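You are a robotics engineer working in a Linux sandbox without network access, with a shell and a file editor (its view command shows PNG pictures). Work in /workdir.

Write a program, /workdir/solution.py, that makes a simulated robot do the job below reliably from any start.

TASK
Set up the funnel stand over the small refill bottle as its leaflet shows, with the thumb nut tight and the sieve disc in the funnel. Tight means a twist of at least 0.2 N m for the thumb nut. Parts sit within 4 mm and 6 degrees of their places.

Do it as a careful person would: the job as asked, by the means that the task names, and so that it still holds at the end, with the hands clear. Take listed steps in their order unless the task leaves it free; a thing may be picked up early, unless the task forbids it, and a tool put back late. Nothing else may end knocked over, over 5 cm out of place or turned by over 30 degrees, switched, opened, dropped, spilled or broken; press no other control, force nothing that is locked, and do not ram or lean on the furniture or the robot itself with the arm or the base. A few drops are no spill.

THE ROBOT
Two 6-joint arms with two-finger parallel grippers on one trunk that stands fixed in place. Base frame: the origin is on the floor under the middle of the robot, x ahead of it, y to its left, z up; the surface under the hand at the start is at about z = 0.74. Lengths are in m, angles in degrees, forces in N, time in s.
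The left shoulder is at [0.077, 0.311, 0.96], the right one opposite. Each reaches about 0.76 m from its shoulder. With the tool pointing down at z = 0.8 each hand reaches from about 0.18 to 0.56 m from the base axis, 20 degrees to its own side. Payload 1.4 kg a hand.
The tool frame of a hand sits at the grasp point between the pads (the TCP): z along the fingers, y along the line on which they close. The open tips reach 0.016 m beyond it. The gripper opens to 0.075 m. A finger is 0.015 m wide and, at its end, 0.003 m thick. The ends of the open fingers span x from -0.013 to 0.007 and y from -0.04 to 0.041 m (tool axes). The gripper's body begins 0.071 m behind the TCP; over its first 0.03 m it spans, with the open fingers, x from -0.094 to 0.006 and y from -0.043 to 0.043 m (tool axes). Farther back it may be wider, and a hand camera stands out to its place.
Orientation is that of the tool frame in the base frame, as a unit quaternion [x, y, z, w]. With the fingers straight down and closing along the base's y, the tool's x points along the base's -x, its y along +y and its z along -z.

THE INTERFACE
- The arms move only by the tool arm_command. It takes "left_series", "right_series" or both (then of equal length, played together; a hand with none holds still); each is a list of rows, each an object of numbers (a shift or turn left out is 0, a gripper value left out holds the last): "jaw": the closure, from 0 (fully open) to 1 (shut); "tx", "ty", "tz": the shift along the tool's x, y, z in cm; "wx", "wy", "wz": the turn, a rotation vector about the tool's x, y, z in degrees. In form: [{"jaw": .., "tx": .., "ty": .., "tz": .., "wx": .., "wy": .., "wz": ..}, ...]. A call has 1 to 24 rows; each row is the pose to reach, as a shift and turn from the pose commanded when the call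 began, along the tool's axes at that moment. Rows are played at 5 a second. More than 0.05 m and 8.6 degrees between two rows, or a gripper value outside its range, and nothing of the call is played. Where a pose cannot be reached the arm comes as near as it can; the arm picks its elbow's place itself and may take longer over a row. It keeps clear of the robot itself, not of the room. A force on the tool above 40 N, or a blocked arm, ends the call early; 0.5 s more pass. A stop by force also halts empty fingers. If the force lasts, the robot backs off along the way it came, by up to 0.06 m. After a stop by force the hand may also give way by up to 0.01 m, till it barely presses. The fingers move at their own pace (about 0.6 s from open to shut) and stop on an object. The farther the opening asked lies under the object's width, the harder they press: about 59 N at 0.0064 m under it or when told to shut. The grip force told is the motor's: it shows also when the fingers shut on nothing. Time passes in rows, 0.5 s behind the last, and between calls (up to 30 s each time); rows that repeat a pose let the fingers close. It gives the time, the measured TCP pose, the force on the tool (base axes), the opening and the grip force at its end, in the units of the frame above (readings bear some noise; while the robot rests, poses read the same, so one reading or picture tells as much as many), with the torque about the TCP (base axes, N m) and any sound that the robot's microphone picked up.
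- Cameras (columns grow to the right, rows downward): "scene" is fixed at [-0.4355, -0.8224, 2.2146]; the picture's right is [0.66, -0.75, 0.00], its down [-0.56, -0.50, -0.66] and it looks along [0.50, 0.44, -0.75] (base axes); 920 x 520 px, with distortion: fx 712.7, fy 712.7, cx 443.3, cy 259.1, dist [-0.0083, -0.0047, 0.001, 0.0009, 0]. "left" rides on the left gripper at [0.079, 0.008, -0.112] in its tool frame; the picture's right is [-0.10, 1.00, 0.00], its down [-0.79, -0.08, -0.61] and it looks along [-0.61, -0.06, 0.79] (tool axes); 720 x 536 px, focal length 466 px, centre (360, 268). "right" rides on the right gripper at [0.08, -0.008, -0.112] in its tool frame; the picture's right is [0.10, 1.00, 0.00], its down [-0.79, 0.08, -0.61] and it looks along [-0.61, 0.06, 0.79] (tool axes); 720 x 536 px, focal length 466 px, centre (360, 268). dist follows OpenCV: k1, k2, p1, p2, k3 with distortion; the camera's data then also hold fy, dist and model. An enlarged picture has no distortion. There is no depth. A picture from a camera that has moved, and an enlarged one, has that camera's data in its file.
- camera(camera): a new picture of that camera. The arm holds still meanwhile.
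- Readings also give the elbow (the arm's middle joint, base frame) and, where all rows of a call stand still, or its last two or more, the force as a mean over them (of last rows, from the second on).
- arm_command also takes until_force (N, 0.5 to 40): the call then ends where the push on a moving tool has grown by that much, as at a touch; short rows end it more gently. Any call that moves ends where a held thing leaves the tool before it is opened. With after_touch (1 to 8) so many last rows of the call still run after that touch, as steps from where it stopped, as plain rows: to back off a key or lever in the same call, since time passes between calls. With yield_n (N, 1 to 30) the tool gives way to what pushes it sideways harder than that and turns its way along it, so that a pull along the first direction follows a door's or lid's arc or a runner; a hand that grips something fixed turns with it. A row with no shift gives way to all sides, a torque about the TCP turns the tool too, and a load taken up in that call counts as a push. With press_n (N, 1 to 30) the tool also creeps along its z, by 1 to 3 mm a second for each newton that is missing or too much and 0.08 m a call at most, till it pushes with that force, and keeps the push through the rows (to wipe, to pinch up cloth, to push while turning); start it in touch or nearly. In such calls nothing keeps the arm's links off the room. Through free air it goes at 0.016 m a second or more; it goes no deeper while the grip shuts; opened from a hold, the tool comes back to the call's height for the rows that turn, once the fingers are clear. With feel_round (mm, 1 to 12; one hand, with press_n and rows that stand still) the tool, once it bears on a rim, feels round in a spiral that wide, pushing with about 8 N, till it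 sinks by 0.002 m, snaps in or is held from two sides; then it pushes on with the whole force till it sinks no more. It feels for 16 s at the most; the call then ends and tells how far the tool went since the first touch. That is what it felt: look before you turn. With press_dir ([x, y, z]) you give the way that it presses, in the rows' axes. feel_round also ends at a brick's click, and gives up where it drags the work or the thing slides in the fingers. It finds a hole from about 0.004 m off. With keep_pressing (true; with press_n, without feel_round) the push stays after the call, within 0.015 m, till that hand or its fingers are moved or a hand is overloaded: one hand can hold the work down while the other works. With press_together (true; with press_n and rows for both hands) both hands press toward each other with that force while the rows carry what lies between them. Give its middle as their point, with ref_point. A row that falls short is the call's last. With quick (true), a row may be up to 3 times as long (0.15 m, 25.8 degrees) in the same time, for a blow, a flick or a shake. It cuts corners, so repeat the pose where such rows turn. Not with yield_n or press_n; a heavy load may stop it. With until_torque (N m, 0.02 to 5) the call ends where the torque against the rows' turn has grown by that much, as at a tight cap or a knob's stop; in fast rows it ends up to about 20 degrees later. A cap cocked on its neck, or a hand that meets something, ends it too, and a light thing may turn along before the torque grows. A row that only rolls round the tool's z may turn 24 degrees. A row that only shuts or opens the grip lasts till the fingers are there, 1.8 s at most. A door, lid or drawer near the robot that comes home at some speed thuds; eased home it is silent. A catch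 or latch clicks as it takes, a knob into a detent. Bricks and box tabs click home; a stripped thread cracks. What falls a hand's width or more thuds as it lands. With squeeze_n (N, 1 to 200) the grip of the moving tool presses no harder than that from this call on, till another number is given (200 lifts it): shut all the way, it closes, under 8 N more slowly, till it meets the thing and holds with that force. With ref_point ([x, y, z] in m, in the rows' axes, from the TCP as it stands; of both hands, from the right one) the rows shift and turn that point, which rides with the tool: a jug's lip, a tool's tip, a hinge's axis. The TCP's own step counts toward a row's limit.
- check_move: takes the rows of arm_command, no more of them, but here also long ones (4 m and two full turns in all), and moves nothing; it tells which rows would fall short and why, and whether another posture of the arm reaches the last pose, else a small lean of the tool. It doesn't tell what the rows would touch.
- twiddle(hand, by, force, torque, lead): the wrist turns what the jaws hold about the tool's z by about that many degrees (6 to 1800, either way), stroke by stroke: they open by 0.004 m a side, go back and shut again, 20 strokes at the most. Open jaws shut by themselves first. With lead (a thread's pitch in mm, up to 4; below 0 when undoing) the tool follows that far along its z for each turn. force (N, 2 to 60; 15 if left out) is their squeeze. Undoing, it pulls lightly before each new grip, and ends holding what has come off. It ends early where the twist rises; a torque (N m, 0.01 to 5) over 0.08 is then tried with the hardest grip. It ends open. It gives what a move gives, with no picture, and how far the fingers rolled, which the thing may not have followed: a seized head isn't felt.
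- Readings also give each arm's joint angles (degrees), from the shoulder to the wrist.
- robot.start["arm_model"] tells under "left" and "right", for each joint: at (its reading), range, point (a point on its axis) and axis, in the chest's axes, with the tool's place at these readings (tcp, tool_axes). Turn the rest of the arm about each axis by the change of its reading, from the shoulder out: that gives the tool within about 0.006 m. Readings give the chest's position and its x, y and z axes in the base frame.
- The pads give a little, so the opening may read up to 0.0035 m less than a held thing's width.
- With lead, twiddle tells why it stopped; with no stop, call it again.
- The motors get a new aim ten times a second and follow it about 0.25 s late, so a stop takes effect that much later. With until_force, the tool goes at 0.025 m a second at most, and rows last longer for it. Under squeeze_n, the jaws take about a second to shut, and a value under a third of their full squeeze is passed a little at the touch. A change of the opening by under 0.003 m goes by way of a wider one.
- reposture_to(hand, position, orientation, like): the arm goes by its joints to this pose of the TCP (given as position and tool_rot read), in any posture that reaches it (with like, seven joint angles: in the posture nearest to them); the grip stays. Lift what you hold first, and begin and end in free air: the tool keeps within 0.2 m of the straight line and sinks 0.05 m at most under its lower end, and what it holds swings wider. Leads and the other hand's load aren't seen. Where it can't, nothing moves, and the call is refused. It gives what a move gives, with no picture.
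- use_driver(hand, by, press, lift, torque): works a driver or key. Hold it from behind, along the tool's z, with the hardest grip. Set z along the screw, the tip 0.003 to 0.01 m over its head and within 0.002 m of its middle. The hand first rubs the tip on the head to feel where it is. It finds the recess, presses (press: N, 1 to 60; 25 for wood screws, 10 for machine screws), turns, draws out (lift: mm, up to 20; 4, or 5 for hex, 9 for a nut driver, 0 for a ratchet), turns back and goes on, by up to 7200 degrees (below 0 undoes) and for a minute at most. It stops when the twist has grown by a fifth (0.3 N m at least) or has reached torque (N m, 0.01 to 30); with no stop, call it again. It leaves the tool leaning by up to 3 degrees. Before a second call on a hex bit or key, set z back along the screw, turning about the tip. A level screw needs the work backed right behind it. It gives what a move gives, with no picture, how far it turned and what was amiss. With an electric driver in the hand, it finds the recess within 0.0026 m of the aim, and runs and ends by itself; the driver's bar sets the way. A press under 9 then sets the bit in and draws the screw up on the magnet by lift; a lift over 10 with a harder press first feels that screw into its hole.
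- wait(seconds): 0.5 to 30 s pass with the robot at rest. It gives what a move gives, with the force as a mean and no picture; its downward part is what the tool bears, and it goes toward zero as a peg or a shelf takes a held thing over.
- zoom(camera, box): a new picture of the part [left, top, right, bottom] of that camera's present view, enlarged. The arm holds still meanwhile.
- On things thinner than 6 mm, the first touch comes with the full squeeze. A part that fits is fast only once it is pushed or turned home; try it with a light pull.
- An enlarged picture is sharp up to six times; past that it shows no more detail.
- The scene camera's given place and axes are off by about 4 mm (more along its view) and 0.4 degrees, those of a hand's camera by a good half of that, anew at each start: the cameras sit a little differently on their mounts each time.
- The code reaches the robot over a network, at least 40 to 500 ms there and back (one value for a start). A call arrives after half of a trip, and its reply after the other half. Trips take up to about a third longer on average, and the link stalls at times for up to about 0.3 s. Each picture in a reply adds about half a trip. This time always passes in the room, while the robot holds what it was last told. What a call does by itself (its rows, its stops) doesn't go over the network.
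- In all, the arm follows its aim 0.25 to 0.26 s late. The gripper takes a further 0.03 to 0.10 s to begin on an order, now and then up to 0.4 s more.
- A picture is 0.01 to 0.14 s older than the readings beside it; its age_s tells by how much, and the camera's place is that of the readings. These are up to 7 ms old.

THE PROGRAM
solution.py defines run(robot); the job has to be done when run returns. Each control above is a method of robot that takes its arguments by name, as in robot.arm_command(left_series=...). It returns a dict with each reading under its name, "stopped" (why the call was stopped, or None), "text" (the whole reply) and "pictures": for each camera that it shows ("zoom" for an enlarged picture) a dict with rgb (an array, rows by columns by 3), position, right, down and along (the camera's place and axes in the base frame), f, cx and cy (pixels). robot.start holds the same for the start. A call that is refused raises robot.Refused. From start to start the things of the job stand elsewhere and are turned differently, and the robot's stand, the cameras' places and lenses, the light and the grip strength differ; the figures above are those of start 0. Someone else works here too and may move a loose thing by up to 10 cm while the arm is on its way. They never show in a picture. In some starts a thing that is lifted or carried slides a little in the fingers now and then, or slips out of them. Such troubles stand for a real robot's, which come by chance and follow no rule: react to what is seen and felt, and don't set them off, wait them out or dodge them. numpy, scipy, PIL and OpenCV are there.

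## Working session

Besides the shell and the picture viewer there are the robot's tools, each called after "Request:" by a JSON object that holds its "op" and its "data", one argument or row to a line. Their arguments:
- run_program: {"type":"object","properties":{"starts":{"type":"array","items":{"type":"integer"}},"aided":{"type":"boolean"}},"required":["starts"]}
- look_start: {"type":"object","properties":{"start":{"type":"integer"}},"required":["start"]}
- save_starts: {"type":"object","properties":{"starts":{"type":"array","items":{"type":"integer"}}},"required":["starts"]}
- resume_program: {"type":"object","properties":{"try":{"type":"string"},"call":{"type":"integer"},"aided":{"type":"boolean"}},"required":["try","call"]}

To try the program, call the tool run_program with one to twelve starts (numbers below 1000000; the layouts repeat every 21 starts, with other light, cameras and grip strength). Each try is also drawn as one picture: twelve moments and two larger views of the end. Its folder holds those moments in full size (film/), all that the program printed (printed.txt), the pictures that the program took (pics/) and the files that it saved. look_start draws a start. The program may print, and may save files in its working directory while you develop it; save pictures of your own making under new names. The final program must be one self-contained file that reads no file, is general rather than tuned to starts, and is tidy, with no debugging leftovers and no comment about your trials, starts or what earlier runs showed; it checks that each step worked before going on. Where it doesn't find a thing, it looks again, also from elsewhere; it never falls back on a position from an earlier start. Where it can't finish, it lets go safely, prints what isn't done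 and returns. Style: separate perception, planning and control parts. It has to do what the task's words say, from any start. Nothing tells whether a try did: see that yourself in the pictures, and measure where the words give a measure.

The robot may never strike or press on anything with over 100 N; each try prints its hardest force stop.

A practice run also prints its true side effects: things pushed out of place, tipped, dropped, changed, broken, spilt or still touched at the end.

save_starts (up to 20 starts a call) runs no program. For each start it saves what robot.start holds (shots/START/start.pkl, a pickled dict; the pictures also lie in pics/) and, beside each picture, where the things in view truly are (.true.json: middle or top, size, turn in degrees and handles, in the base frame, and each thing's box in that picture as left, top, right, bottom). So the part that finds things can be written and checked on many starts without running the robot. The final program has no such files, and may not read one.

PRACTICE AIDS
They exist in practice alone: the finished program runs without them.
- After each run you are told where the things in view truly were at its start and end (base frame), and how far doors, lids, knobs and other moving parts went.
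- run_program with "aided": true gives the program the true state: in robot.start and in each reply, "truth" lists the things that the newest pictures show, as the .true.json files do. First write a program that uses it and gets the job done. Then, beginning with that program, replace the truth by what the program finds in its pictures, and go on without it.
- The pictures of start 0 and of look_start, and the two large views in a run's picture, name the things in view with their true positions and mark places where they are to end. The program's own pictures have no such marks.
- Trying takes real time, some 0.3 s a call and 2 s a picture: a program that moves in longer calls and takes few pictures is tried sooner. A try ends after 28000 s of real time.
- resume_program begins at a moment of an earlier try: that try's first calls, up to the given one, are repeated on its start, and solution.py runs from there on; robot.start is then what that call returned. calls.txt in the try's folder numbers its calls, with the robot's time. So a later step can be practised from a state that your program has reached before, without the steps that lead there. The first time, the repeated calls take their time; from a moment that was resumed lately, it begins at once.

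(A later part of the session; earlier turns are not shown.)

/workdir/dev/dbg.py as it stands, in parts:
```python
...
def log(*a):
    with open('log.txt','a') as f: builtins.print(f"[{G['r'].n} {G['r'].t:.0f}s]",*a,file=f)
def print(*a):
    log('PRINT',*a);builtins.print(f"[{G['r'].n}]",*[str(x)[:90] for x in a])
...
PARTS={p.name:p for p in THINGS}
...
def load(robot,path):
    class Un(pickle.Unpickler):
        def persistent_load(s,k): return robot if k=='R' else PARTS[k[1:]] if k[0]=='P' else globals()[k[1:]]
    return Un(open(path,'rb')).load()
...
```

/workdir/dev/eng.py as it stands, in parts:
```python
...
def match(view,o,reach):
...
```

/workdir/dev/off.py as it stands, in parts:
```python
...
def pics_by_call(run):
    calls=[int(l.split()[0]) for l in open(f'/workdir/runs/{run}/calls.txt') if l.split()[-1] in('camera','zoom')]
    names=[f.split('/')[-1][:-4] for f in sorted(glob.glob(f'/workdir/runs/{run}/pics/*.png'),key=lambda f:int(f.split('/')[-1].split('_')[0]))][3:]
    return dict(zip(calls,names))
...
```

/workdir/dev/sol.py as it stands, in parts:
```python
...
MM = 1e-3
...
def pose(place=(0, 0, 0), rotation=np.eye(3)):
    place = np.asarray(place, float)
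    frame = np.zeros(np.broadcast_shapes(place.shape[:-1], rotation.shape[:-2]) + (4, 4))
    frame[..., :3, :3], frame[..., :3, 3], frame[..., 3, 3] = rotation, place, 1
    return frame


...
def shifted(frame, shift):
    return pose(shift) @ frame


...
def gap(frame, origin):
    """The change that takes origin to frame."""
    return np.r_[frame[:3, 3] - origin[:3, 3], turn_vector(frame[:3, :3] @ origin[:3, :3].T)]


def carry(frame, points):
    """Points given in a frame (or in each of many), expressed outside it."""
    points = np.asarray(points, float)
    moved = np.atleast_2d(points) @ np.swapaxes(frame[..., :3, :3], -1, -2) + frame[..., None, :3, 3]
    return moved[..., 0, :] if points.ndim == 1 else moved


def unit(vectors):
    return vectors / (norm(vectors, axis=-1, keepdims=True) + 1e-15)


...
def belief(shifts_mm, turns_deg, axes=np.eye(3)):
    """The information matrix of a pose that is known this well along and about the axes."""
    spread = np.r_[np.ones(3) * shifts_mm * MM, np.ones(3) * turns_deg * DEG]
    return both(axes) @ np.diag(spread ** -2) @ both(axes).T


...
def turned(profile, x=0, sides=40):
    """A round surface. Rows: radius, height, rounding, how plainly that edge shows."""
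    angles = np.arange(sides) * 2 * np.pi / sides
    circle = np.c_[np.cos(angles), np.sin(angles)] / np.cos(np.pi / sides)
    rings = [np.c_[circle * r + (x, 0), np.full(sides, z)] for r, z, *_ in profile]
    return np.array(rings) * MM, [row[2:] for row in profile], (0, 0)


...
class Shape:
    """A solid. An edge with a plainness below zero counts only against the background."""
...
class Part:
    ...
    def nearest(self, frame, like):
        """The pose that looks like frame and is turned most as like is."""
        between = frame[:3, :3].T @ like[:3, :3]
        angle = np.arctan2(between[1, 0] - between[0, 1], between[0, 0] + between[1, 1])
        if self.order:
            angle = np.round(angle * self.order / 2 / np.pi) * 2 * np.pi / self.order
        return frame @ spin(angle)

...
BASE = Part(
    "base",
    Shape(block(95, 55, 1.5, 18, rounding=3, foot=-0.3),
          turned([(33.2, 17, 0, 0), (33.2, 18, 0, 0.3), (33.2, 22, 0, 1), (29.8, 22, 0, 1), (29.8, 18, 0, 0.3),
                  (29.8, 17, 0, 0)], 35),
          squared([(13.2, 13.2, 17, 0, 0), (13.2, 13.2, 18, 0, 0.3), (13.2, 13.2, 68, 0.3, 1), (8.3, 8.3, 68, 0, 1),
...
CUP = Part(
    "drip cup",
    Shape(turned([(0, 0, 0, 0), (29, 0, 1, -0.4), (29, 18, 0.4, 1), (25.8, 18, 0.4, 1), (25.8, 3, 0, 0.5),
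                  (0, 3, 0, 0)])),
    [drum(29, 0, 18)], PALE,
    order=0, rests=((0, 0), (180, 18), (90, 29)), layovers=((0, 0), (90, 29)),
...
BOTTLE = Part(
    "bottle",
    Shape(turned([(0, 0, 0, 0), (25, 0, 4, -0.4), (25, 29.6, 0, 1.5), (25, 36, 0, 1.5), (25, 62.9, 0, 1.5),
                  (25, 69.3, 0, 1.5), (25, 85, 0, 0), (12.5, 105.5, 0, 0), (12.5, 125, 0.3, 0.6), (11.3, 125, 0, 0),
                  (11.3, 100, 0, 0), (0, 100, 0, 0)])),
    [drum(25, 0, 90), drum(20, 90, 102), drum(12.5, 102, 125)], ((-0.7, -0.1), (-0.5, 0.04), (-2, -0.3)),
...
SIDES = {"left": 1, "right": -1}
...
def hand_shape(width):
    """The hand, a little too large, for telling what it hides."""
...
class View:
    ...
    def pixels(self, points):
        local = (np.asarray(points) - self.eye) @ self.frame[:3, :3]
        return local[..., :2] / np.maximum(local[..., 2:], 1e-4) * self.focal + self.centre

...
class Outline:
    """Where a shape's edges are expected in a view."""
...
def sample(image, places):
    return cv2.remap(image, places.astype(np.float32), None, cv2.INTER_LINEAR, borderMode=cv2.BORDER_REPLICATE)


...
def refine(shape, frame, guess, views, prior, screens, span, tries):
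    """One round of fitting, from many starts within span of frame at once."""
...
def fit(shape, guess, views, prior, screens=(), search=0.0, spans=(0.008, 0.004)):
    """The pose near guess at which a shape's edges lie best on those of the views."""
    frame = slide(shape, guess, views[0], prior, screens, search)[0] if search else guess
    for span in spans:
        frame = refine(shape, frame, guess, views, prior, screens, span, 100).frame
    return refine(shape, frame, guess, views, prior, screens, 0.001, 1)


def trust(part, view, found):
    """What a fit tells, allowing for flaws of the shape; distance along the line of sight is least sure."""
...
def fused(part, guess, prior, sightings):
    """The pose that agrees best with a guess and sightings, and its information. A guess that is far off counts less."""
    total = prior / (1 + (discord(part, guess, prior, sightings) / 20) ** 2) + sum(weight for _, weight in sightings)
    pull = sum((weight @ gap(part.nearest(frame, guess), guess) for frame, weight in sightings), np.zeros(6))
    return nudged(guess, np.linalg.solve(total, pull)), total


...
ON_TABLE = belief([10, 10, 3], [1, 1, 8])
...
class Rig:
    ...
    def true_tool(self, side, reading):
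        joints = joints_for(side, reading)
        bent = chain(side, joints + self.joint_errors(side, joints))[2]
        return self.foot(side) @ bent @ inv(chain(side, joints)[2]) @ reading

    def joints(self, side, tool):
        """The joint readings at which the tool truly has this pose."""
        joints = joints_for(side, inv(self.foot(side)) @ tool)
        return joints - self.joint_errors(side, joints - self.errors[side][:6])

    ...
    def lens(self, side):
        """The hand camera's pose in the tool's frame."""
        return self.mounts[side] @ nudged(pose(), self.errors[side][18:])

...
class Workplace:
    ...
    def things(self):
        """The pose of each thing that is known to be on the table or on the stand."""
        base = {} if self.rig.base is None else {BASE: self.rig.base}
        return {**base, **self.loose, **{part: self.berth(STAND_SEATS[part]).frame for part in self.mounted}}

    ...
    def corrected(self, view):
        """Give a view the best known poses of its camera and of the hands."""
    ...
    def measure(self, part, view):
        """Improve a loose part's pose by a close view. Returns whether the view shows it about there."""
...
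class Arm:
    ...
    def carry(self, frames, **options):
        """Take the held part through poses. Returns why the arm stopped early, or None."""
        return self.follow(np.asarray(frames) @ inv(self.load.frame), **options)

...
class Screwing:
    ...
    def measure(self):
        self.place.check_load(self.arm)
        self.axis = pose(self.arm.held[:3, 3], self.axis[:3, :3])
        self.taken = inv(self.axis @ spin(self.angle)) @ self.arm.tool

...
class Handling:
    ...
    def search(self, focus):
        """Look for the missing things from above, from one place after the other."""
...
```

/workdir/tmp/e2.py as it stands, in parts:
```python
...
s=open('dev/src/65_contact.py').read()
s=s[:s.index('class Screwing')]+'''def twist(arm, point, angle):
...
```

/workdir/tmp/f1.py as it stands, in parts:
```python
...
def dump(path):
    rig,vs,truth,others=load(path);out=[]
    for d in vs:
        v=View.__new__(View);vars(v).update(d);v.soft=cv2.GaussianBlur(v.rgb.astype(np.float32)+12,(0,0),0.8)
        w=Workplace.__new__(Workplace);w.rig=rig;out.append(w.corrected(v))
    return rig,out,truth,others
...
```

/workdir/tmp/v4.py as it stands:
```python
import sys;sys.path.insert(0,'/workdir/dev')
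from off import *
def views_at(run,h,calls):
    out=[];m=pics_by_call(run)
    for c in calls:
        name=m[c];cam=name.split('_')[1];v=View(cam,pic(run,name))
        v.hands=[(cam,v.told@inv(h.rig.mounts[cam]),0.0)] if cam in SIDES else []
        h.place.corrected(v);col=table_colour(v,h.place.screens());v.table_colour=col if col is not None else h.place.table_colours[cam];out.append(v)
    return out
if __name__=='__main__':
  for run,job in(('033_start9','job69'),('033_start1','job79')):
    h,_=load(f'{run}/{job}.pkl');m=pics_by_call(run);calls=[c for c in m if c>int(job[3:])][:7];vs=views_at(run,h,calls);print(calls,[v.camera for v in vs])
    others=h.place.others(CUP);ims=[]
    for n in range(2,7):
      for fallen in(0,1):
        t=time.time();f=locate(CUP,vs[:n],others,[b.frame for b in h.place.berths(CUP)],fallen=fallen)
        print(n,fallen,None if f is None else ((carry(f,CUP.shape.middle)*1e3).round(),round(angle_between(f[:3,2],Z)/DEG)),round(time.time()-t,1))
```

View /workdir/tmp/a.png

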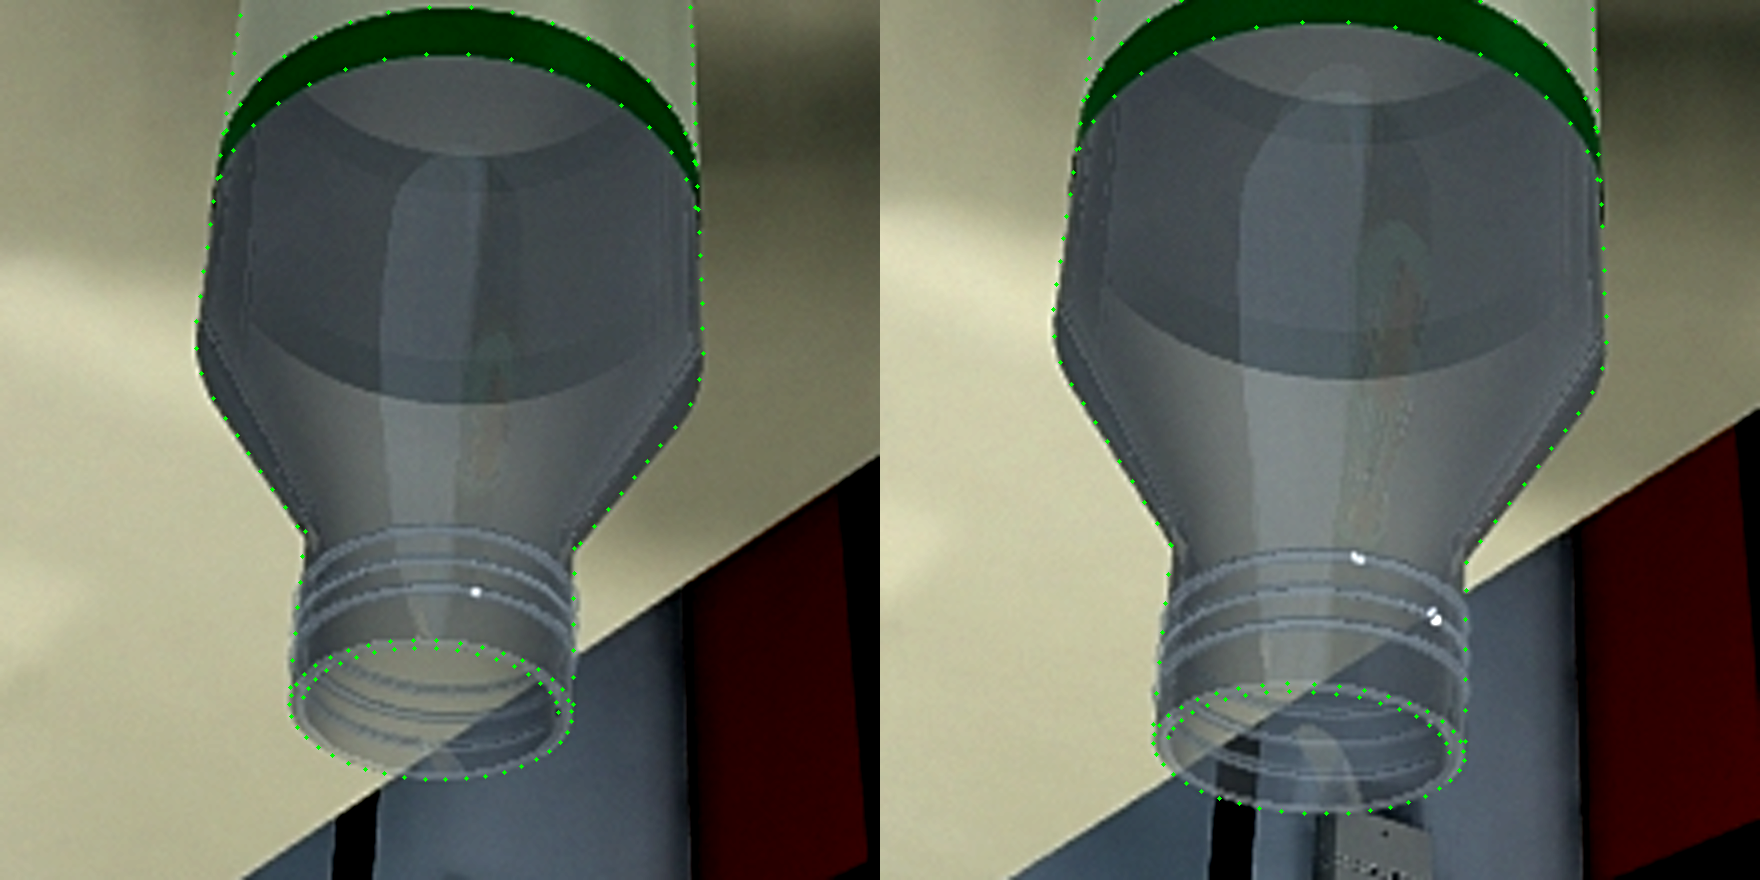

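```bash
cd /workdir; cat > tmp/b2.py <<'E'
from v4 import *
import re
if __name__=='__main__':
  run='035_start5';h,_=load(f'{run}/job82.pkl');vs=views_at(run,h,[87,89]);T=h.place.loose[BOTTLE]
  for v in vs:
    v.screens=[];T=fit(BOTTLE.shape,T,[v],ON_TABLE,(),0.01).frame
    e=carry(inv(T),v.eye);a0=np.arctan2(e[1],e[0]);zs=np.arange(106,127,.25);an=a0+np.linspace(-.6,.6,25)
    P=np.stack([np.stack([12.8*np.cos(an),12.8*np.sin(an),0*an+z],1) for z in zs])*MM
    g=sample(v.rgb.astype(np.float32),v.pixels(carry(T,P.reshape(-1,3))).reshape(len(zs),-1,2)).mean((1,2))
    print([(z,round(float(x))) for z,x,a,b in zip(zs[1:-1],g[1:-1],g[:-2],g[2:]) if x>a and x>b])
  data=[]
  for f in sorted(glob.glob('/workdir/runs/03[245]_*/log.txt')):
    run=f.split('/')[-2];L=open(f).read().split('\n');mv=0;want=None;done=set()
    for l in L:
        m=re.match(r'\[(\d+) ',l)
        if not m: continue
        n=int(m.group(1))
        if 'MOVE cpu' in l: mv=n
        if 'TAKE' in l:
            mm=re.search(r'TAKE (.*) (left|right) (\d) lean (-?\d+)',l);want=(PARTS[mm.group(1)],mm.group(2),int(mm.group(3)),mv);at=None
        if ' examine ' in l and want and "('at'" in l: at=n
        if ' load ' in l and want:
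            p,side,g,mv_=want;want=None
            if p.name in done or at is None or p is not BOTTLE: continue
            done.add(p.name);h,_=load(f'{run}/job{mv_}.pkl');pl=h.place
            va,vb=views_at(run,h,[at,n]);pl.loose[p]=fit(p.shape,pl.loose[p],[va],ON_TABLE,(),0.02).frame
            if not pl.measure(p,va): continue
            J=[j for j in pickle.load(open(f'/workdir/runs/{run}/joints.pkl','rb')) if j[1]==side and j[0]<n];shut=[j for j in J if not j[2]][-1]
            tool0=h.rig.true_tool(side,shut[5]);fr=inv(tool0)@pl.loose[p];fr=shifted(fr,-Y*carry(fr,np.array(p.grips[g].point)*MM)[1])
            tool=h.rig.true_tool(side,J[-1][5]);vb.hands=[(side,J[-1][5],.0468)];pl.corrected(vb)
            data.append((run,vb,tool,fr));print(run,end=' ',flush=True)
  for d in data: d[1].screens=[(s.faces,s.edges,s.middle,s.radius,f) for s,f in d[1].screens]
  pickle.dump(data,open('/workdir/tmp/bottle_held.pkl','wb'))
E
cd tmp; time python3 b2.py
```

```text
[(np.float64(106.75), 101), (np.float64(108.5), 101), (np.float64(112.5), 98), (np.float64(114.0), 105), (np.float64(117.25), 105), (np.float64(118.5), 95), (np.float64(120.0), 107), (np.float64(122.0), 94), (np.float64(125.25), 108)]
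[(np.float64(106.25), 109), (np.float64(107.75), 109), (np.float64(109.25), 108), (np.float64(110.75), 108), (np.float64(114.0), 115), (np.float64(115.0), 105), (np.float64(117.25), 109), (np.float64(118.75), 102), (np.float64(120.0), 110), (np.float64(125.25), 111)]
032_start0 032_start1 032_start12 032_start15 032_start16 032_start19 032_start2 032_start3 032_start5 032_start6 032_start7 032_start9 034_start0 034_start1 034_start10 034_start11 034_start12 034_start13 034_start14 034_start15 034_start16 034_start17 034_start2 034_start9 035_start10 035_start12 035_start18 035_start19 035_start20 035_start3 035_start4 035_start5 035_start6 035_start7 035_start8 035_start9 
real	0m8.293s
user	0m7.893s
sys	0m0.590s
```

```bash
cd /workdir; cat > tmp/b3.py <<'E'
from v4 import *
data=pickle.load(open('bottle_held.pkl','rb'))
def mk(t):
    s=Shape.__new__(Shape);s.faces,s.edges,s.middle,s.radius=t[:4];return s,t[4]
for d in data: d[1].screens=[mk(t) for t in d[1].screens]
body=[(0, 0, 0, 0), (25, 0, 4, -0.4), (25, 29.6, 0, 1.5), (25, 36, 0, 1.5), (25, 62.9, 0, 1.5),(25, 69.3, 0, 1.5), (25, 85, 0, 0), (12.5, 105.5, 0, 0)]
def neck(rings,rim): return Shape(turned(body+[(12.7,z,0,rings) for z in (114,117.1,120.1) if rings]+[(12.5, 125, 0.3, rim), (11.3, 125, 0, 0),(11.3, 100, 0, 0), (0, 100, 0, 0)]))
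P=BOTTLE
for name,sh,prior in (('now',neck(0,.6),([5,1,5],[1.5,5,1.5])),('rings .6',neck(.6,.6),([5,1,5],[1.5,5,1.5])),('rings 1',neck(1,.6),([5,1,5],[1.5,5,1.5])),('no rim',neck(0,-.01),([5,1,5],[1.5,5,1.5]))):
    out=[]
    for run,v,tool,fr in data:
        g=tool@fr;f=fit(sh,g,[v],belief(*prior,tool[:3,:3]),(),0.015)
        T=fused(P,g,belief([3,.7,3],[1,2.5,1],tool[:3,:3]),[(f.frame,trust(P,v,f))])[0]
        out.append(np.r_[gap(P.nearest(inv(tool)@T,fr),fr)*U,f.score*100])
    out=np.array(out);print(name,'mean',out.mean(0),'sd',out.std(0));print('  z',out[:,2].round().astype(int),'\n  ry',out[:,4].round().astype(int))
E
cd tmp; time python3 b3.py
```

```text
now mean [ 0.5  0.1  5.1  0.2  2.4 -0.1 65.7] sd [0.9 0.6 2.2 0.3 0.9 0.1 3.2]
  z [ 4  8  7  3 -3  5  6  4  9  7  4  7  4  7  3  5  6  4  8  4  3  7  5  3  5  7  5  5  4  4  1  8  5  4  8  7] 
  ry [2 3 3 1 0 2 3 2 4 3 2 4 2 3 2 3 3 2 4 1 2 3 2 2 2 3 2 2 2 2 1 4 2 2 4 3]
rings .6 mean [ 0.5  0.1  5.   0.2  2.5 -0.1 62.7] sd [0.9 0.7 1.8 0.2 0.6 0.1 2.7]
  z [ 6  8  7  5 -3  5  8  5  7  6  4  5  6  6  6  5  6  4  5  7  4  5  5  3  4  6  5  5  4  5  2  7  5  4  5  4] 
  ry [3 3 3 2 0 2 4 3 3 3 2 2 2 3 3 3 3 2 2 3 3 2 2 2 2 3 2 2 2 3 1 3 3 2 2 2]
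rings 1 mean [ 0.5  0.1  4.9  0.2  2.4 -0.1 61. ] sd [0.9 0.6 1.9 0.2 0.6 0.1 2.6]
  z [ 6  6  6  5 -3  5  6  5  7  6  4  5  6  6  6  4  6  6  5  7  4  5  1  4  4  6  5  5  4  6  2  7  5  4  6  4] 
  ry [3 2 3 2 0 2 3 3 3 3 2 3 2 2 3 2 3 3 2 3 3 2 1 2 2 3 2 2 2 3 1 3 3 2 2 2]
no rim mean [ 0.4  0.1  4.9  0.2  2.3 -0.1 67.1] sd [0.9 0.6 2.1 0.2 0.8 0.1 2.8]
  z [ 4  8  7  4 -3  5  6  4  7  7  4  7  4  7  3  6  7  4  5  4  3  7  5  3  5  6  5  4  4  4  1  8  5  4  7  3] 
  ry [2 3 4 1 0 2 3 2 3 3 2 4 2 3 2 3 4 2 2 1 2 3 2 2 2 3 2 2 2 2 1 4 3 2 3 2]
real	0m7.423s
user	0m13.442s
sys	0m0.235s
```

```bash
cd /workdir; python3 - <<'E'
import glob,re
import numpy as np
S={}
for f in sorted(glob.glob('runs/03[245]_*/log.txt')):
    part=None;loads=[];views=[]
    for l in open(f):
        if 'TAKE' in l:
            mm=re.search(r'TAKE (.*) (left|right) (\d) lean (-?\d+)',l);part,side,g=mm.group(1),mm.group(2),mm.group(3);loads=[];views=[];first=True
        if ' load ' in l and part:
            m=re.search(r"\[([^\[\]]*)\] w",l);loads.append(np.array(m.group(1).split(),float))
        m=re.match(r'\[\d+ \d+s\] +(left|right|scene) (\S+) (\S+) \[([^\]]*)\]',l)
        if m and part: views.append((m.group(1),float(m.group(3).split('/')[0]),np.array(m.group(4).split(),float)))
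        if ' gauge ' in l and part and first and g=='0' and loads:
            first=False;o=[v for v in views if v[0] not in(side,'scene')]
            t=re.search(r' t(\d+)',l);gg=np.array(re.search(r'gauge [a-z ]+\[([^\]]*)\]',l).group(1).split(),float)
            if o and np.abs(np.sum(loads,0)).max()<12: S.setdefault(part,[]).append(np.r_[np.sum(loads,0)[[0,2,4]],norm:=np.linalg.norm(o[0][2][:2]),o[0][2][2],np.linalg.norm(o[0][2][3:5]),o[0][1]*100,int(t.group(1)) if t else -1,np.linalg.norm(gg[:2]),gg[2]])
np.set_printoptions(precision=1,suppress=True,linewidth=200)
print('cols: own dx dz ry | obs dxy dz tilt score | truth tilt | gauge dxy dz')
for p,a in S.items(): a=np.array(a);print(p,len(a),'\n  mean',a.mean(0),'\n  sd  ',a.std(0),'\n  max ',np.abs(a).max(0))
E
```

```text
cols: own dx dz ry | obs dxy dz tilt score | truth tilt | gauge dxy dz
drip cup 36 
  mean [-0.1 -0.2 -0.9  2.1 -0.9  1.2 63.   1.   1.8 -0.4] 
  sd   [0.9 0.8 0.5 1.  1.7 0.5 6.1 0.5 1.  1.8] 
  max  [ 2.4  2.3  1.5  3.7  4.6  2.2 78.   2.   4.1  6.3]
bottle 37 
  mean [ 0.2  5.5  2.5  3.8  4.   3.  76.6  2.5  2.8  2.8] 
  sd   [ 2.2  3.6  2.4  2.7  2.7  1.1 12.9  1.2  1.6  2.7] 
  max  [10.7  9.8  7.5 14.5  9.6  5.7 88.   6.   7.1  8.3]
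post 18 
  mean [ 0.  -0.1 -0.3  2.3 -3.1  0.6 85.1  0.7  2.2 -2.7] 
  sd   [0.7 1.  0.5 1.3 1.3 0.3 6.7 0.5 1.5 1.1] 
  max  [ 1.5  2.5  1.4  5.2  5.5  1.3 96.   1.   7.3  4.9]
ring arm 21 
  mean [-0.4 -0.9 -0.7  2.5 -3.5  1.  72.3  1.3  1.5 -2.2] 
  sd   [0.8 0.8 1.7 1.1 1.3 0.2 3.5 1.3 0.7 0.9] 
  max  [ 2.5  3.4  8.4  5.4  6.2  1.4 80.   7.   3.3  3.8]
thumb nut 52 
  mean [ 0.2 -1.  -0.4  1.3 -0.6  0.6 77.3 10.8  1.3 -0.8] 
  sd   [ 0.9  1.3  0.6  1.2  3.6  0.3  5.6 41.5  1.1  2. ] 
  max  [  3.    4.7   1.9   5.1   9.    1.3  85.  179.    5.1   5.7]
funnel 28 
  mean [ 0.3 -0.9 -0.1  2.8 -1.2  0.7 85.6  0.7  2.7 -1.4] 
  sd   [1.5 1.7 0.5 1.6 1.2 0.4 6.1 0.6 1.6 1.5] 
  max  [ 5.9  6.   1.4  7.6  3.4  1.9 96.   2.   7.5  4.2]
sieve disc 17 
  mean [ 0.3 -2.   0.3  2.3 -2.   0.5 71.5  0.4  2.3 -1.6] 
  sd   [1.  1.4 0.3 1.2 0.9 0.3 5.8 0.5 1.2 1. ] 
  max  [ 1.9  5.4  0.8  4.5  3.4  1.1 81.   1.   4.3  3.1]
```

```bash
cd /workdir; cat > tmp/b4.py <<'E'
exec(open('b3.py').read().split('P=BOTTLE')[0])
ims=[]
for run,v,tool,fr in [data[1],data[8]]:
    g=tool@fr;k=2.4;c=np.array([230,0])
    f=fit(BOTTLE.shape,g,[v],belief([1,1,1],[.3,.3,.3],tool[:3,:3]),(),0.004)
    f2=fit(BOTTLE.shape,g,[v],belief([5,1,5],[1.5,5,1.5],tool[:3,:3]),(),0.015);print(f.score,f.length,f2.score,f2.length,gap(inv(tool)@f.frame,fr)*U,gap(inv(tool)@f2.frame,fr)*U)
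    im=cv2.resize(np.ascontiguousarray(v.rgb[0:460,230:530,::-1]),None,fx=k,fy=k,interpolation=cv2.INTER_CUBIC)
    im=np.clip((im.astype(float)-20)*1.6,0,255).astype(np.uint8)
    for T,col in((f.frame,(0,0,255)),(f2.frame,(255,255,0))):
      for p in Outline(BOTTLE.shape,T,v,[]).pixels: cv2.circle(im,tuple(((p-c+.5)*k-.5).astype(int).tolist()),2,col,-1)
    ims.append(im)
cv2.imwrite('/workdir/tmp/a.png',np.hstack(ims))
E
cd tmp; python3 b4.py
```

```text
0.5537278030566406 226.26 0.6407118197015833 248.38 [-1.  -0.3  1.5 -0.1  0.1  0. ] [-0.4 -0.8  8.7  0.6  3.4 -0.3]
0.542578865269076 221.15000000000003 0.6527381120166548 245.57999999999998 [-0.7 -1.   1.7  0.2  0.1 -0.1] [-0.2 -0.2  9.8  0.2  4.  -0.1]
```

View /workdir/tmp/a.png

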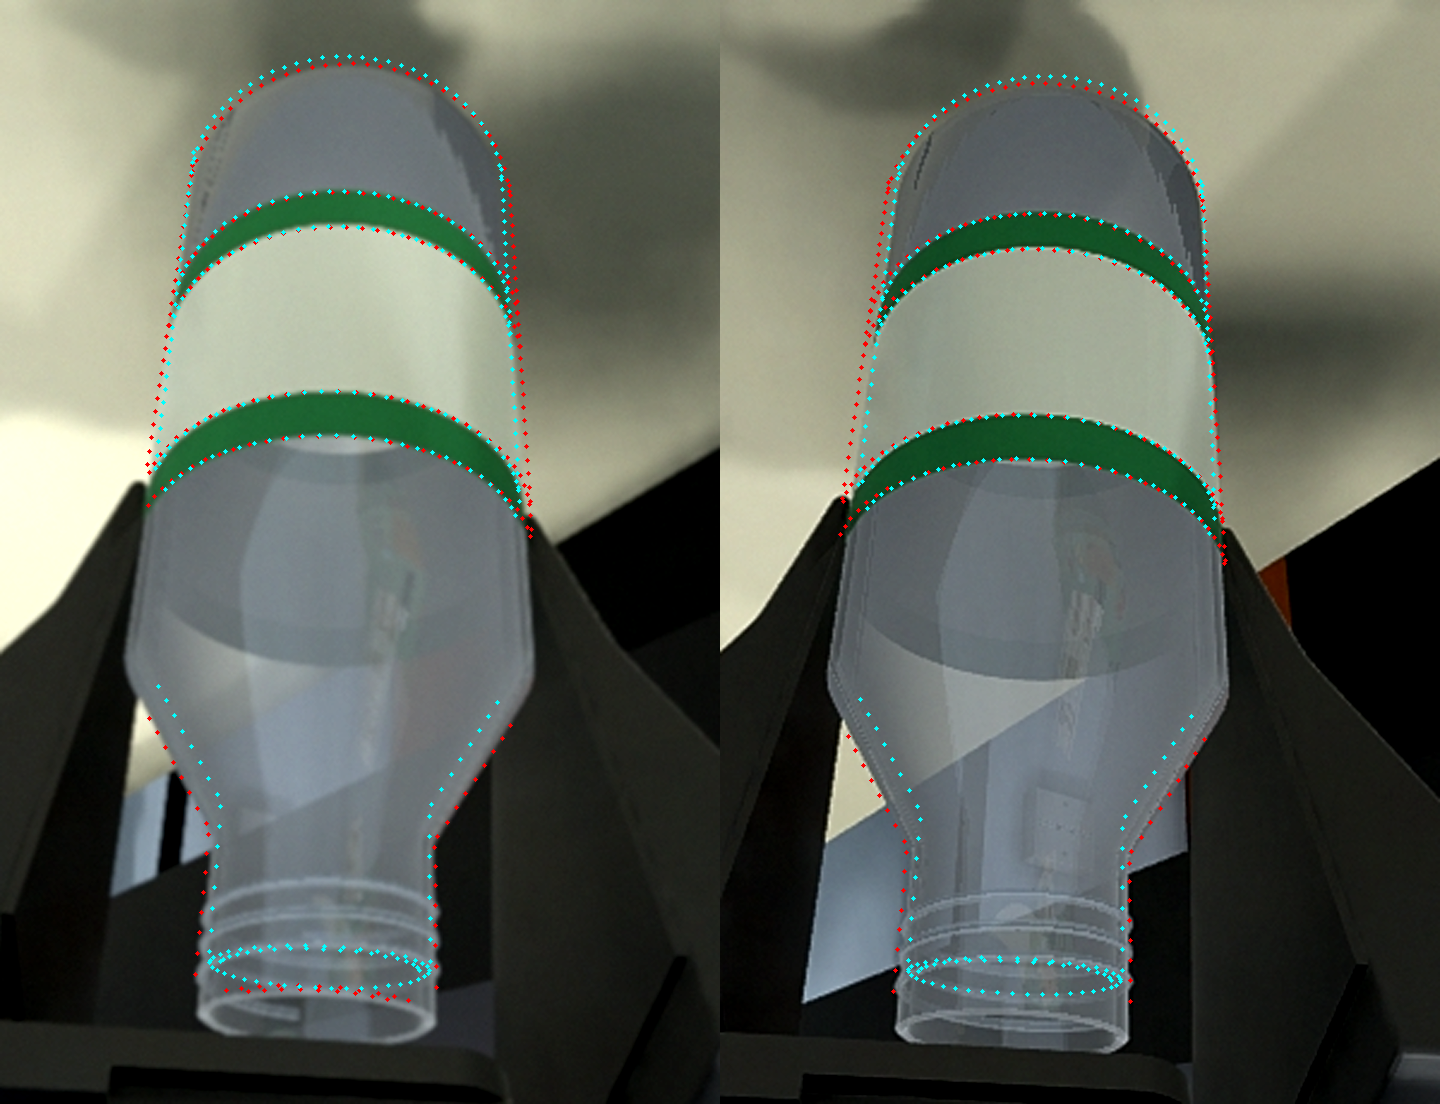

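```bash
cd /workdir; python3 - <<'E'
import json,glob
seen={}
for f in sorted(glob.glob('shots/*/pics/*.true.json'))[:40]:
    d=json.load(open(f));d=d if isinstance(d,list) else d.get('things',d)
    for t in d:
        if t['name'] not in seen: seen[t['name']]=t.get('size')
print(seen)
E
cat > tmp/b5.py <<'E'
exec(open('b3.py').read().split('P=BOTTLE')[0])
P=BOTTLE
def mkb(r,s,sh=85,rn=12.5,rb=4,rings=0):
    return Shape(turned([(0, 0, 0, 0), (r, 0, rb, -0.4), *[(r,z,0,1.5) for z in s], (r, sh, 0, 0), (rn, 105.5, 0, 0)]+[(rn,z,0,rings) for z in (114,117.1,120.1) if rings]+[(rn, 125, 0.3, .6), (11.3, 125, 0, 0),(11.3, 100, 0, 0), (0, 100, 0, 0)]))
S=np.array([29.6,36,62.9,69.3])
for name,sh in [(f'r{r} ds{ds}',mkb(r,S+ds)) for r in (24.5,24,23.6) for ds in (0,.6,1.2)]:
    out=[]
    for run,v,tool,fr in data[::2]:
        g=tool@fr;f=fit(sh,g,[v],belief([5,1,5],[1.5,5,1.5],tool[:3,:3]),(),0.015)
        T=fused(P,g,belief([3,.7,3],[1,2.5,1],tool[:3,:3]),[(f.frame,trust(P,v,f))])[0]
        out.append(np.r_[gap(P.nearest(inv(tool)@T,fr),fr)*U,f.score*100])
    out=np.array(out);print(name,'mean',out.mean(0),'sd',out.std(0))
E
cd tmp; python3 b5.py
```

```text
{'drip cup': [0.058, 0.058, 0.018], 'small refill bottle': [0.05, 0.05, 0.125], 'square post': [0.016, 0.016, 0.19], 'ring arm': [0.142, 0.068, 0.012], 'small orange funnel': [0.058, 0.058, 0.079], 'sieve disc': [0.05, 0.05, 0.03], 'thumb nut': [0.027, 0.027, 0.014], 'funnel stand base': [0.19, 0.11, 0.068], 'funnel holder': [0.17, 0.08, 0.08], 'funnel stand leaflet': [0.42, 0.193, 0.265]}
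r24.5 ds0 mean [ 0.6  0.1  2.4  0.   1.5 -0.  74.2] sd [1.2 0.7 1.5 0.2 0.5 0.1 2.9]
r24.5 ds0.6 mean [ 0.9  0.1  2.8  0.   1.5 -0.  72.6] sd [1.  0.7 1.1 0.2 0.4 0.1 2.7]
r24.5 ds1.2 mean [ 1.3  0.1  3.5  0.   1.6 -0.  71.3] sd [1.  0.7 1.3 0.2 0.5 0.1 2.4]
r24 ds0 mean [ 0.7  0.  -0.3  0.   0.2 -0.  80.1] sd [1.1 0.6 1.  0.2 0.2 0.1 1.3]
r24 ds0.6 mean [ 1.   0.   0.1 -0.   0.2  0.  76.9] sd [1.1 0.6 1.1 0.2 0.3 0.1 1.4]
r24 ds1.2 mean [ 1.5  0.   1.2  0.   0.6 -0.  75.8] sd [1.2 0.6 1.4 0.2 0.5 0.1 1.6]
r23.6 ds0 mean [ 1.1 -0.  -1.5  0.  -0.2 -0.  82.4] sd [1.1 0.6 0.9 0.2 0.2 0.1 1.3]
r23.6 ds0.6 mean [ 1.3 -0.  -1.3  0.  -0.3 -0.  81.2] sd [1.1 0.6 0.9 0.2 0.2 0.1 1.2]
r23.6 ds1.2 mean [ 1.6 -0.  -1.1 -0.  -0.4  0.  79.8] sd [1.1 0.6 0.9 0.2 0.2 0.1 1.3]
```

```bash
cd /workdir; cat > tmp/b6.py <<'E'
exec(open('b3.py').read().split('P=BOTTLE')[0])
import re
P=BOTTLE
def mkb(q):
    r,s1,s2,s3,s4,sh,zn,rn,rb=q
    return Shape(turned([(0, 0, 0, 0), (r, 0, rb, -0.4), *[(r,z,0,1.5) for z in (s1,s2,s3,s4)], (r, sh, 0, 0), (rn, zn, 0, 0),(rn, 125, 0.3, .6), (rn-1.2, 125, 0, 0),(rn-1.2, 100, 0, 0), (0, 100, 0, 0)]))
q=np.array([23.8,29.6,36,62.9,69.3,85,105.5,12.5,4]);items=[]
for run in('035_start5','035_start3','035_start9','035_start12','035_start19','035_start20'):
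    L=open(f'/workdir/runs/{run}/log.txt').read().split('\n');mv=0;ns=[]
    for l in L:
        m=re.match(r'\[(\d+) ',l)
        if m and 'MOVE cpu' in l: mv=int(m.group(1))
        if 'examine bottle' in l and "('at'" in l and len(ns)<2: ns.append(int(m.group(1)));h,_=load(f'{run}/job{mv}.pkl')
    for v in views_at(run,h,ns):
        v.screens=[(hand_shape(.075),v.frame@inv(h.rig.lens(v.camera)))];items.append([v,fit(mkb(q),h.place.loose[P],[v],ON_TABLE,(),0.02).frame])
for run,v,tool,fr in data[::6]: items.append([v,tool@fr])
def ev(q,keep=False):
    sh=mkb(q);t=[]
    for it in items:
        f=refine(sh,it[1],it[1],[it[0]],belief(8,3),(),0.003,6);f=refine(sh,f.frame,it[1],[it[0]],belief(8,3),(),0.001,1);t.append(f.score)
        if keep: it[1]=f.frame
    return np.mean(t)
ev(q,1);print(ev(q,1))
for step in(1,.6,.3):
    for dq in [*np.diag([.4,.6,.6,.6,.6,1.5,1.5,.3,1.5]),np.array([0,1,1,1,1,0,0,0,0]),np.array([0,-1,-1,1,1,0,0,0,0])*.5,np.array([.5,-.6,-.5,0,.1,0,0,0,0])]:
        c=[q+k*step*dq for k in(0,-1,1)];e=[ev(x) for x in c];q=c[int(np.argmax(e))]
        if np.argmax(e): ev(q,1)
    print(q.round(2).tolist(),max(e),flush=True)
E
cd tmp; time python3 b6.py
```

```text
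0.6885327024868622
[24.7, 30.0, 35.9, 63.9, 70.4, 86.5, 105.5, 12.2, 4.0] 0.792767643567694
[24.7, 29.64, 35.9, 63.9, 70.4, 85.6, 106.4, 12.2, 4.0] 0.8160164762267409
[24.85, 29.58, 36.23, 64.2, 70.73, 85.15, 106.4, 12.2, 3.55] 0.8207987795619237
real	0m19.821s
user	0m19.675s
sys	0m0.353s
```

```bash
cd /workdir/tmp; sed -i 's/^q=np.array(\[23.8.*;items/q=np.array([25,29.6,36.2,64.2,70.7,85.2,106.4,12.3,3.5]);items/; s/for step in(1,.6,.3)/for step in(1,.6,.6,.3,.3,.2)/' b6.py; cat >> b6.py <<'E'
out=[];sh=mkb(q)
for run,v,tool,fr in data:
    g=tool@fr;f=fit(sh,g,[v],belief([5,1,5],[1.5,5,1.5],tool[:3,:3]),(),0.015)
    T=fused(P,g,belief([3,.7,3],[1,2.5,1],tool[:3,:3]),[(f.frame,trust(P,v,f))])[0]
    out.append(np.r_[gap(P.nearest(inv(tool)@T,fr),fr)*U,f.score*100])
out=np.array(out);print('mean',out.mean(0),'sd',out.std(0))
ims=[]
for v,T in (items[1],items[-1]):
    T=fit(sh,T,[v],belief(8,3),(),0).frame;k=2.4;c=np.array([230,0])
    im=cv2.resize(np.ascontiguousarray(v.rgb[0:460,230:530,::-1]),None,fx=k,fy=k,interpolation=cv2.INTER_CUBIC);im=np.clip((im.astype(float)-20)*1.6,0,255).astype(np.uint8)
    for p in Outline(sh,T,v,[]).pixels: cv2.circle(im,tuple(((p-c+.5)*k-.5).astype(int).tolist()),2,(0,0,255),-1)
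    ims.append(im)
cv2.imwrite('/workdir/tmp/a.png',np.hstack(ims))
E
python3 b6.py
```

```text
0.8119148943995902
[25.0, 28.6, 35.2, 63.2, 69.7, 85.2, 106.4, 12.3, 3.5] 0.8162375520864229
[25.0, 28.6, 35.2, 63.2, 69.7, 85.2, 106.4, 12.3, 2.6] 0.8161641634605019
[25.0, 28.6, 35.2, 63.2, 69.7, 85.2, 105.5, 12.3, 2.6] 0.8166601925662754
[25.0, 28.9, 35.32, 63.5, 70.0, 85.2, 105.95, 12.39, 3.05] 0.8214642034480598
[25.0, 28.9, 35.32, 63.5, 70.0, 85.2, 105.95, 12.39, 3.05] 0.8214642034480598
[25.0, 28.78, 35.32, 63.38, 69.88, 85.2, 105.95, 12.39, 3.05] 0.8227103100645102
mean [-1.1  0.2  4.4  0.1  0.5 -0.  78.5] sd [0.9 0.7 1.  0.2 0.3 0.1 3.4]
```

View /workdir/tmp/a.png

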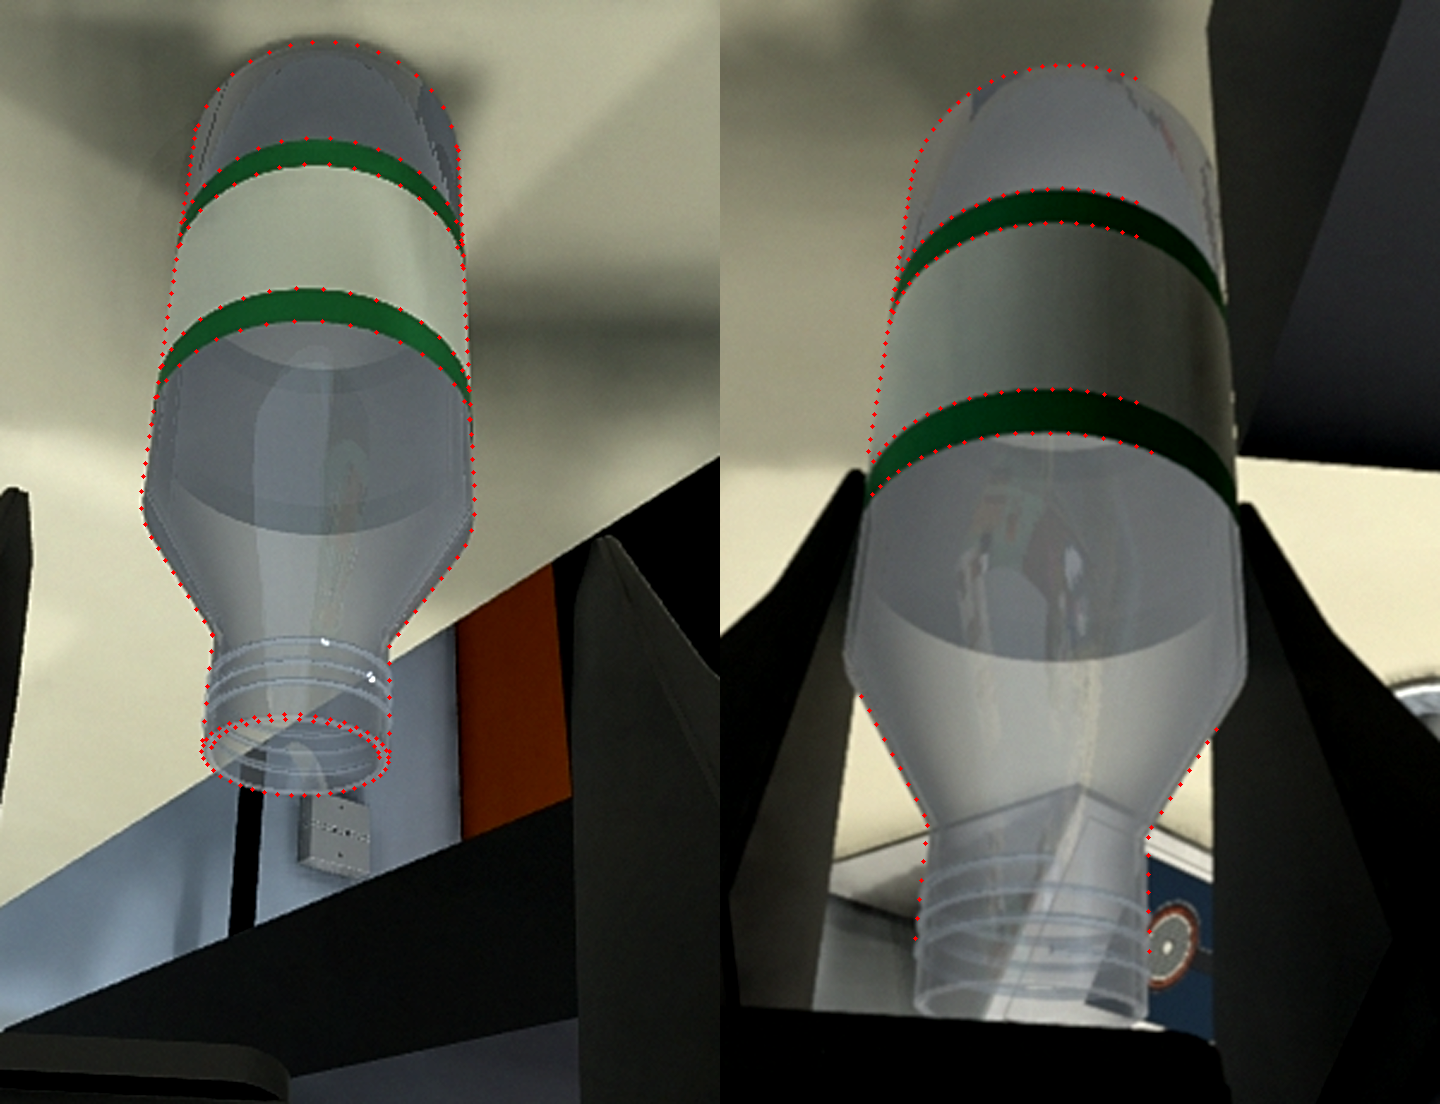

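```bash
cd /workdir; cat > tmp/b7.py <<'E'
exec(open('b3.py').read().split('P=BOTTLE')[0])
import re
P=BOTTLE
def mkb(q):
    r,s1,s2,s3,s4,sh,zn,rn,rb,H=q
    return Shape(turned([(0, 0, 0, 0), (r, 0, rb, -0.4), *[(r,z,0,1.5) for z in (s1,s2,s3,s4)], (r, sh, 0, 0), (rn, zn, 0, 0),(rn, H, 0.3, .6), (rn-1.2, H, 0, 0),(rn-1.2, 100, 0, 0), (0, 100, 0, 0)]))
q=np.array([25.0, 28.8, 35.3, 63.4, 69.9, 85.2, 106, 12.4, 3,125]);items=[]
for f in sorted(glob.glob('/workdir/runs/032_*/log.txt')):
    run=f.split('/')[-2];L=open(f).read().split('\n');m_=pics_by_call(run)
    n0=[int(re.match(r'\[(\d+)',l).group(1)) for l in L if 'TAKE post' in l][0];n1=[int(re.match(r'\[(\d+)',l).group(1)) for l in L if 'TAKE funnel' in l]
    h,_=load(f'{run}/job{n0}.pkl');home=h.place.things[P];base=h.rig.base
    for c in [c for c in m_ if c>n0-3 and m_[c].split('_')[1] in SIDES and c<n0+130]:
        v=views_at(run,h,[c])[0];v.screens=[(hand_shape(.07),v.frame@inv(h.rig.lens(v.camera)))]
        if Outline(P.shape,home,v,[]).share<.9 or Outline(BASE.shape,base,v,[]).share<.85: continue
        a=fit(BASE.shape,base,[v],belief(6,2),[(P.shape,home)],0.012)
        if a.score<.75: continue
        T=a.frame@inv(base)@home;scr=[(CUP.shape,a.frame@pose([.035,0,.018]))];g=fit(mkb(q),T,[v],belief(8,2),scr,0.01)
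        s=unit(carry(T,P.shape.middle)-v.eye);d=norm(carry(T,P.shape.middle)-v.eye)
        print(run,c,v.camera,'%.2f %.2f'%(a.score,g.score),gap(P.nearest(g.frame,T),T)*U,'along %.1f%%'%(100*(carry(g.frame,P.shape.middle)-carry(T,P.shape.middle))@s/d),'d %.2f'%d)
        if g.score>.7: items.append([v,T,scr,g.frame])
print(len(items))
E
cd tmp; python3 b7.py | tail -40
```

```text
0
```

```bash
cd /workdir/tmp; sed -i 's/\.share<\.9 or/.share<.7 or/; s/\.share<\.85: continue/.share<.6: continue/; s/a.score<.75/a.score<.7/' b7.py; python3 b7.py | tail -40
```

```text
032_start1 108 right 0.73 0.78 [ 3.3  1.9 -0.4  1.5 -0.7  0. ] along 0.8% d 0.20
032_start15 120 right 0.80 0.89 [-0.5  0.9  2.1  0.1 -1.3  0. ] along -1.5% d 0.20
032_start16 117 left 0.71 0.80 [ 0.7  0.6  0.7  1.6 -1.3  0. ] along -0.7% d 0.20
032_start19 135 right 0.84 0.86 [ 2.1  0.   1.9  0.4 -1.6  0. ] along -0.5% d 0.20
032_start2 113 right 0.84 0.86 [ 1.5 -1.8  2.1  0.4 -1.3  0. ] along -0.8% d 0.20
032_start3 115 right 0.80 0.83 [-0.8 -0.3  1.8 -0.1 -1.4  0. ] along -1.4% d 0.20
032_start5 116 right 0.72 0.84 [ 0.9 -0.2  1.3  1.1 -0.8  0. ] along -0.8% d 0.21
032_start6 122 right 0.76 0.83 [-0.2 -0.4  1.7  1.2 -1.2  0. ] along -1.4% d 0.20
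032_start7 122 right 0.79 0.87 [-1.2 -0.3  1.9  0.1 -1.3  0. ] along -1.6% d 0.20
032_start9 117 right 0.82 0.83 [1.4 0.8 3.1 0.9 0.5 0. ] along -1.2% d 0.20
10
```

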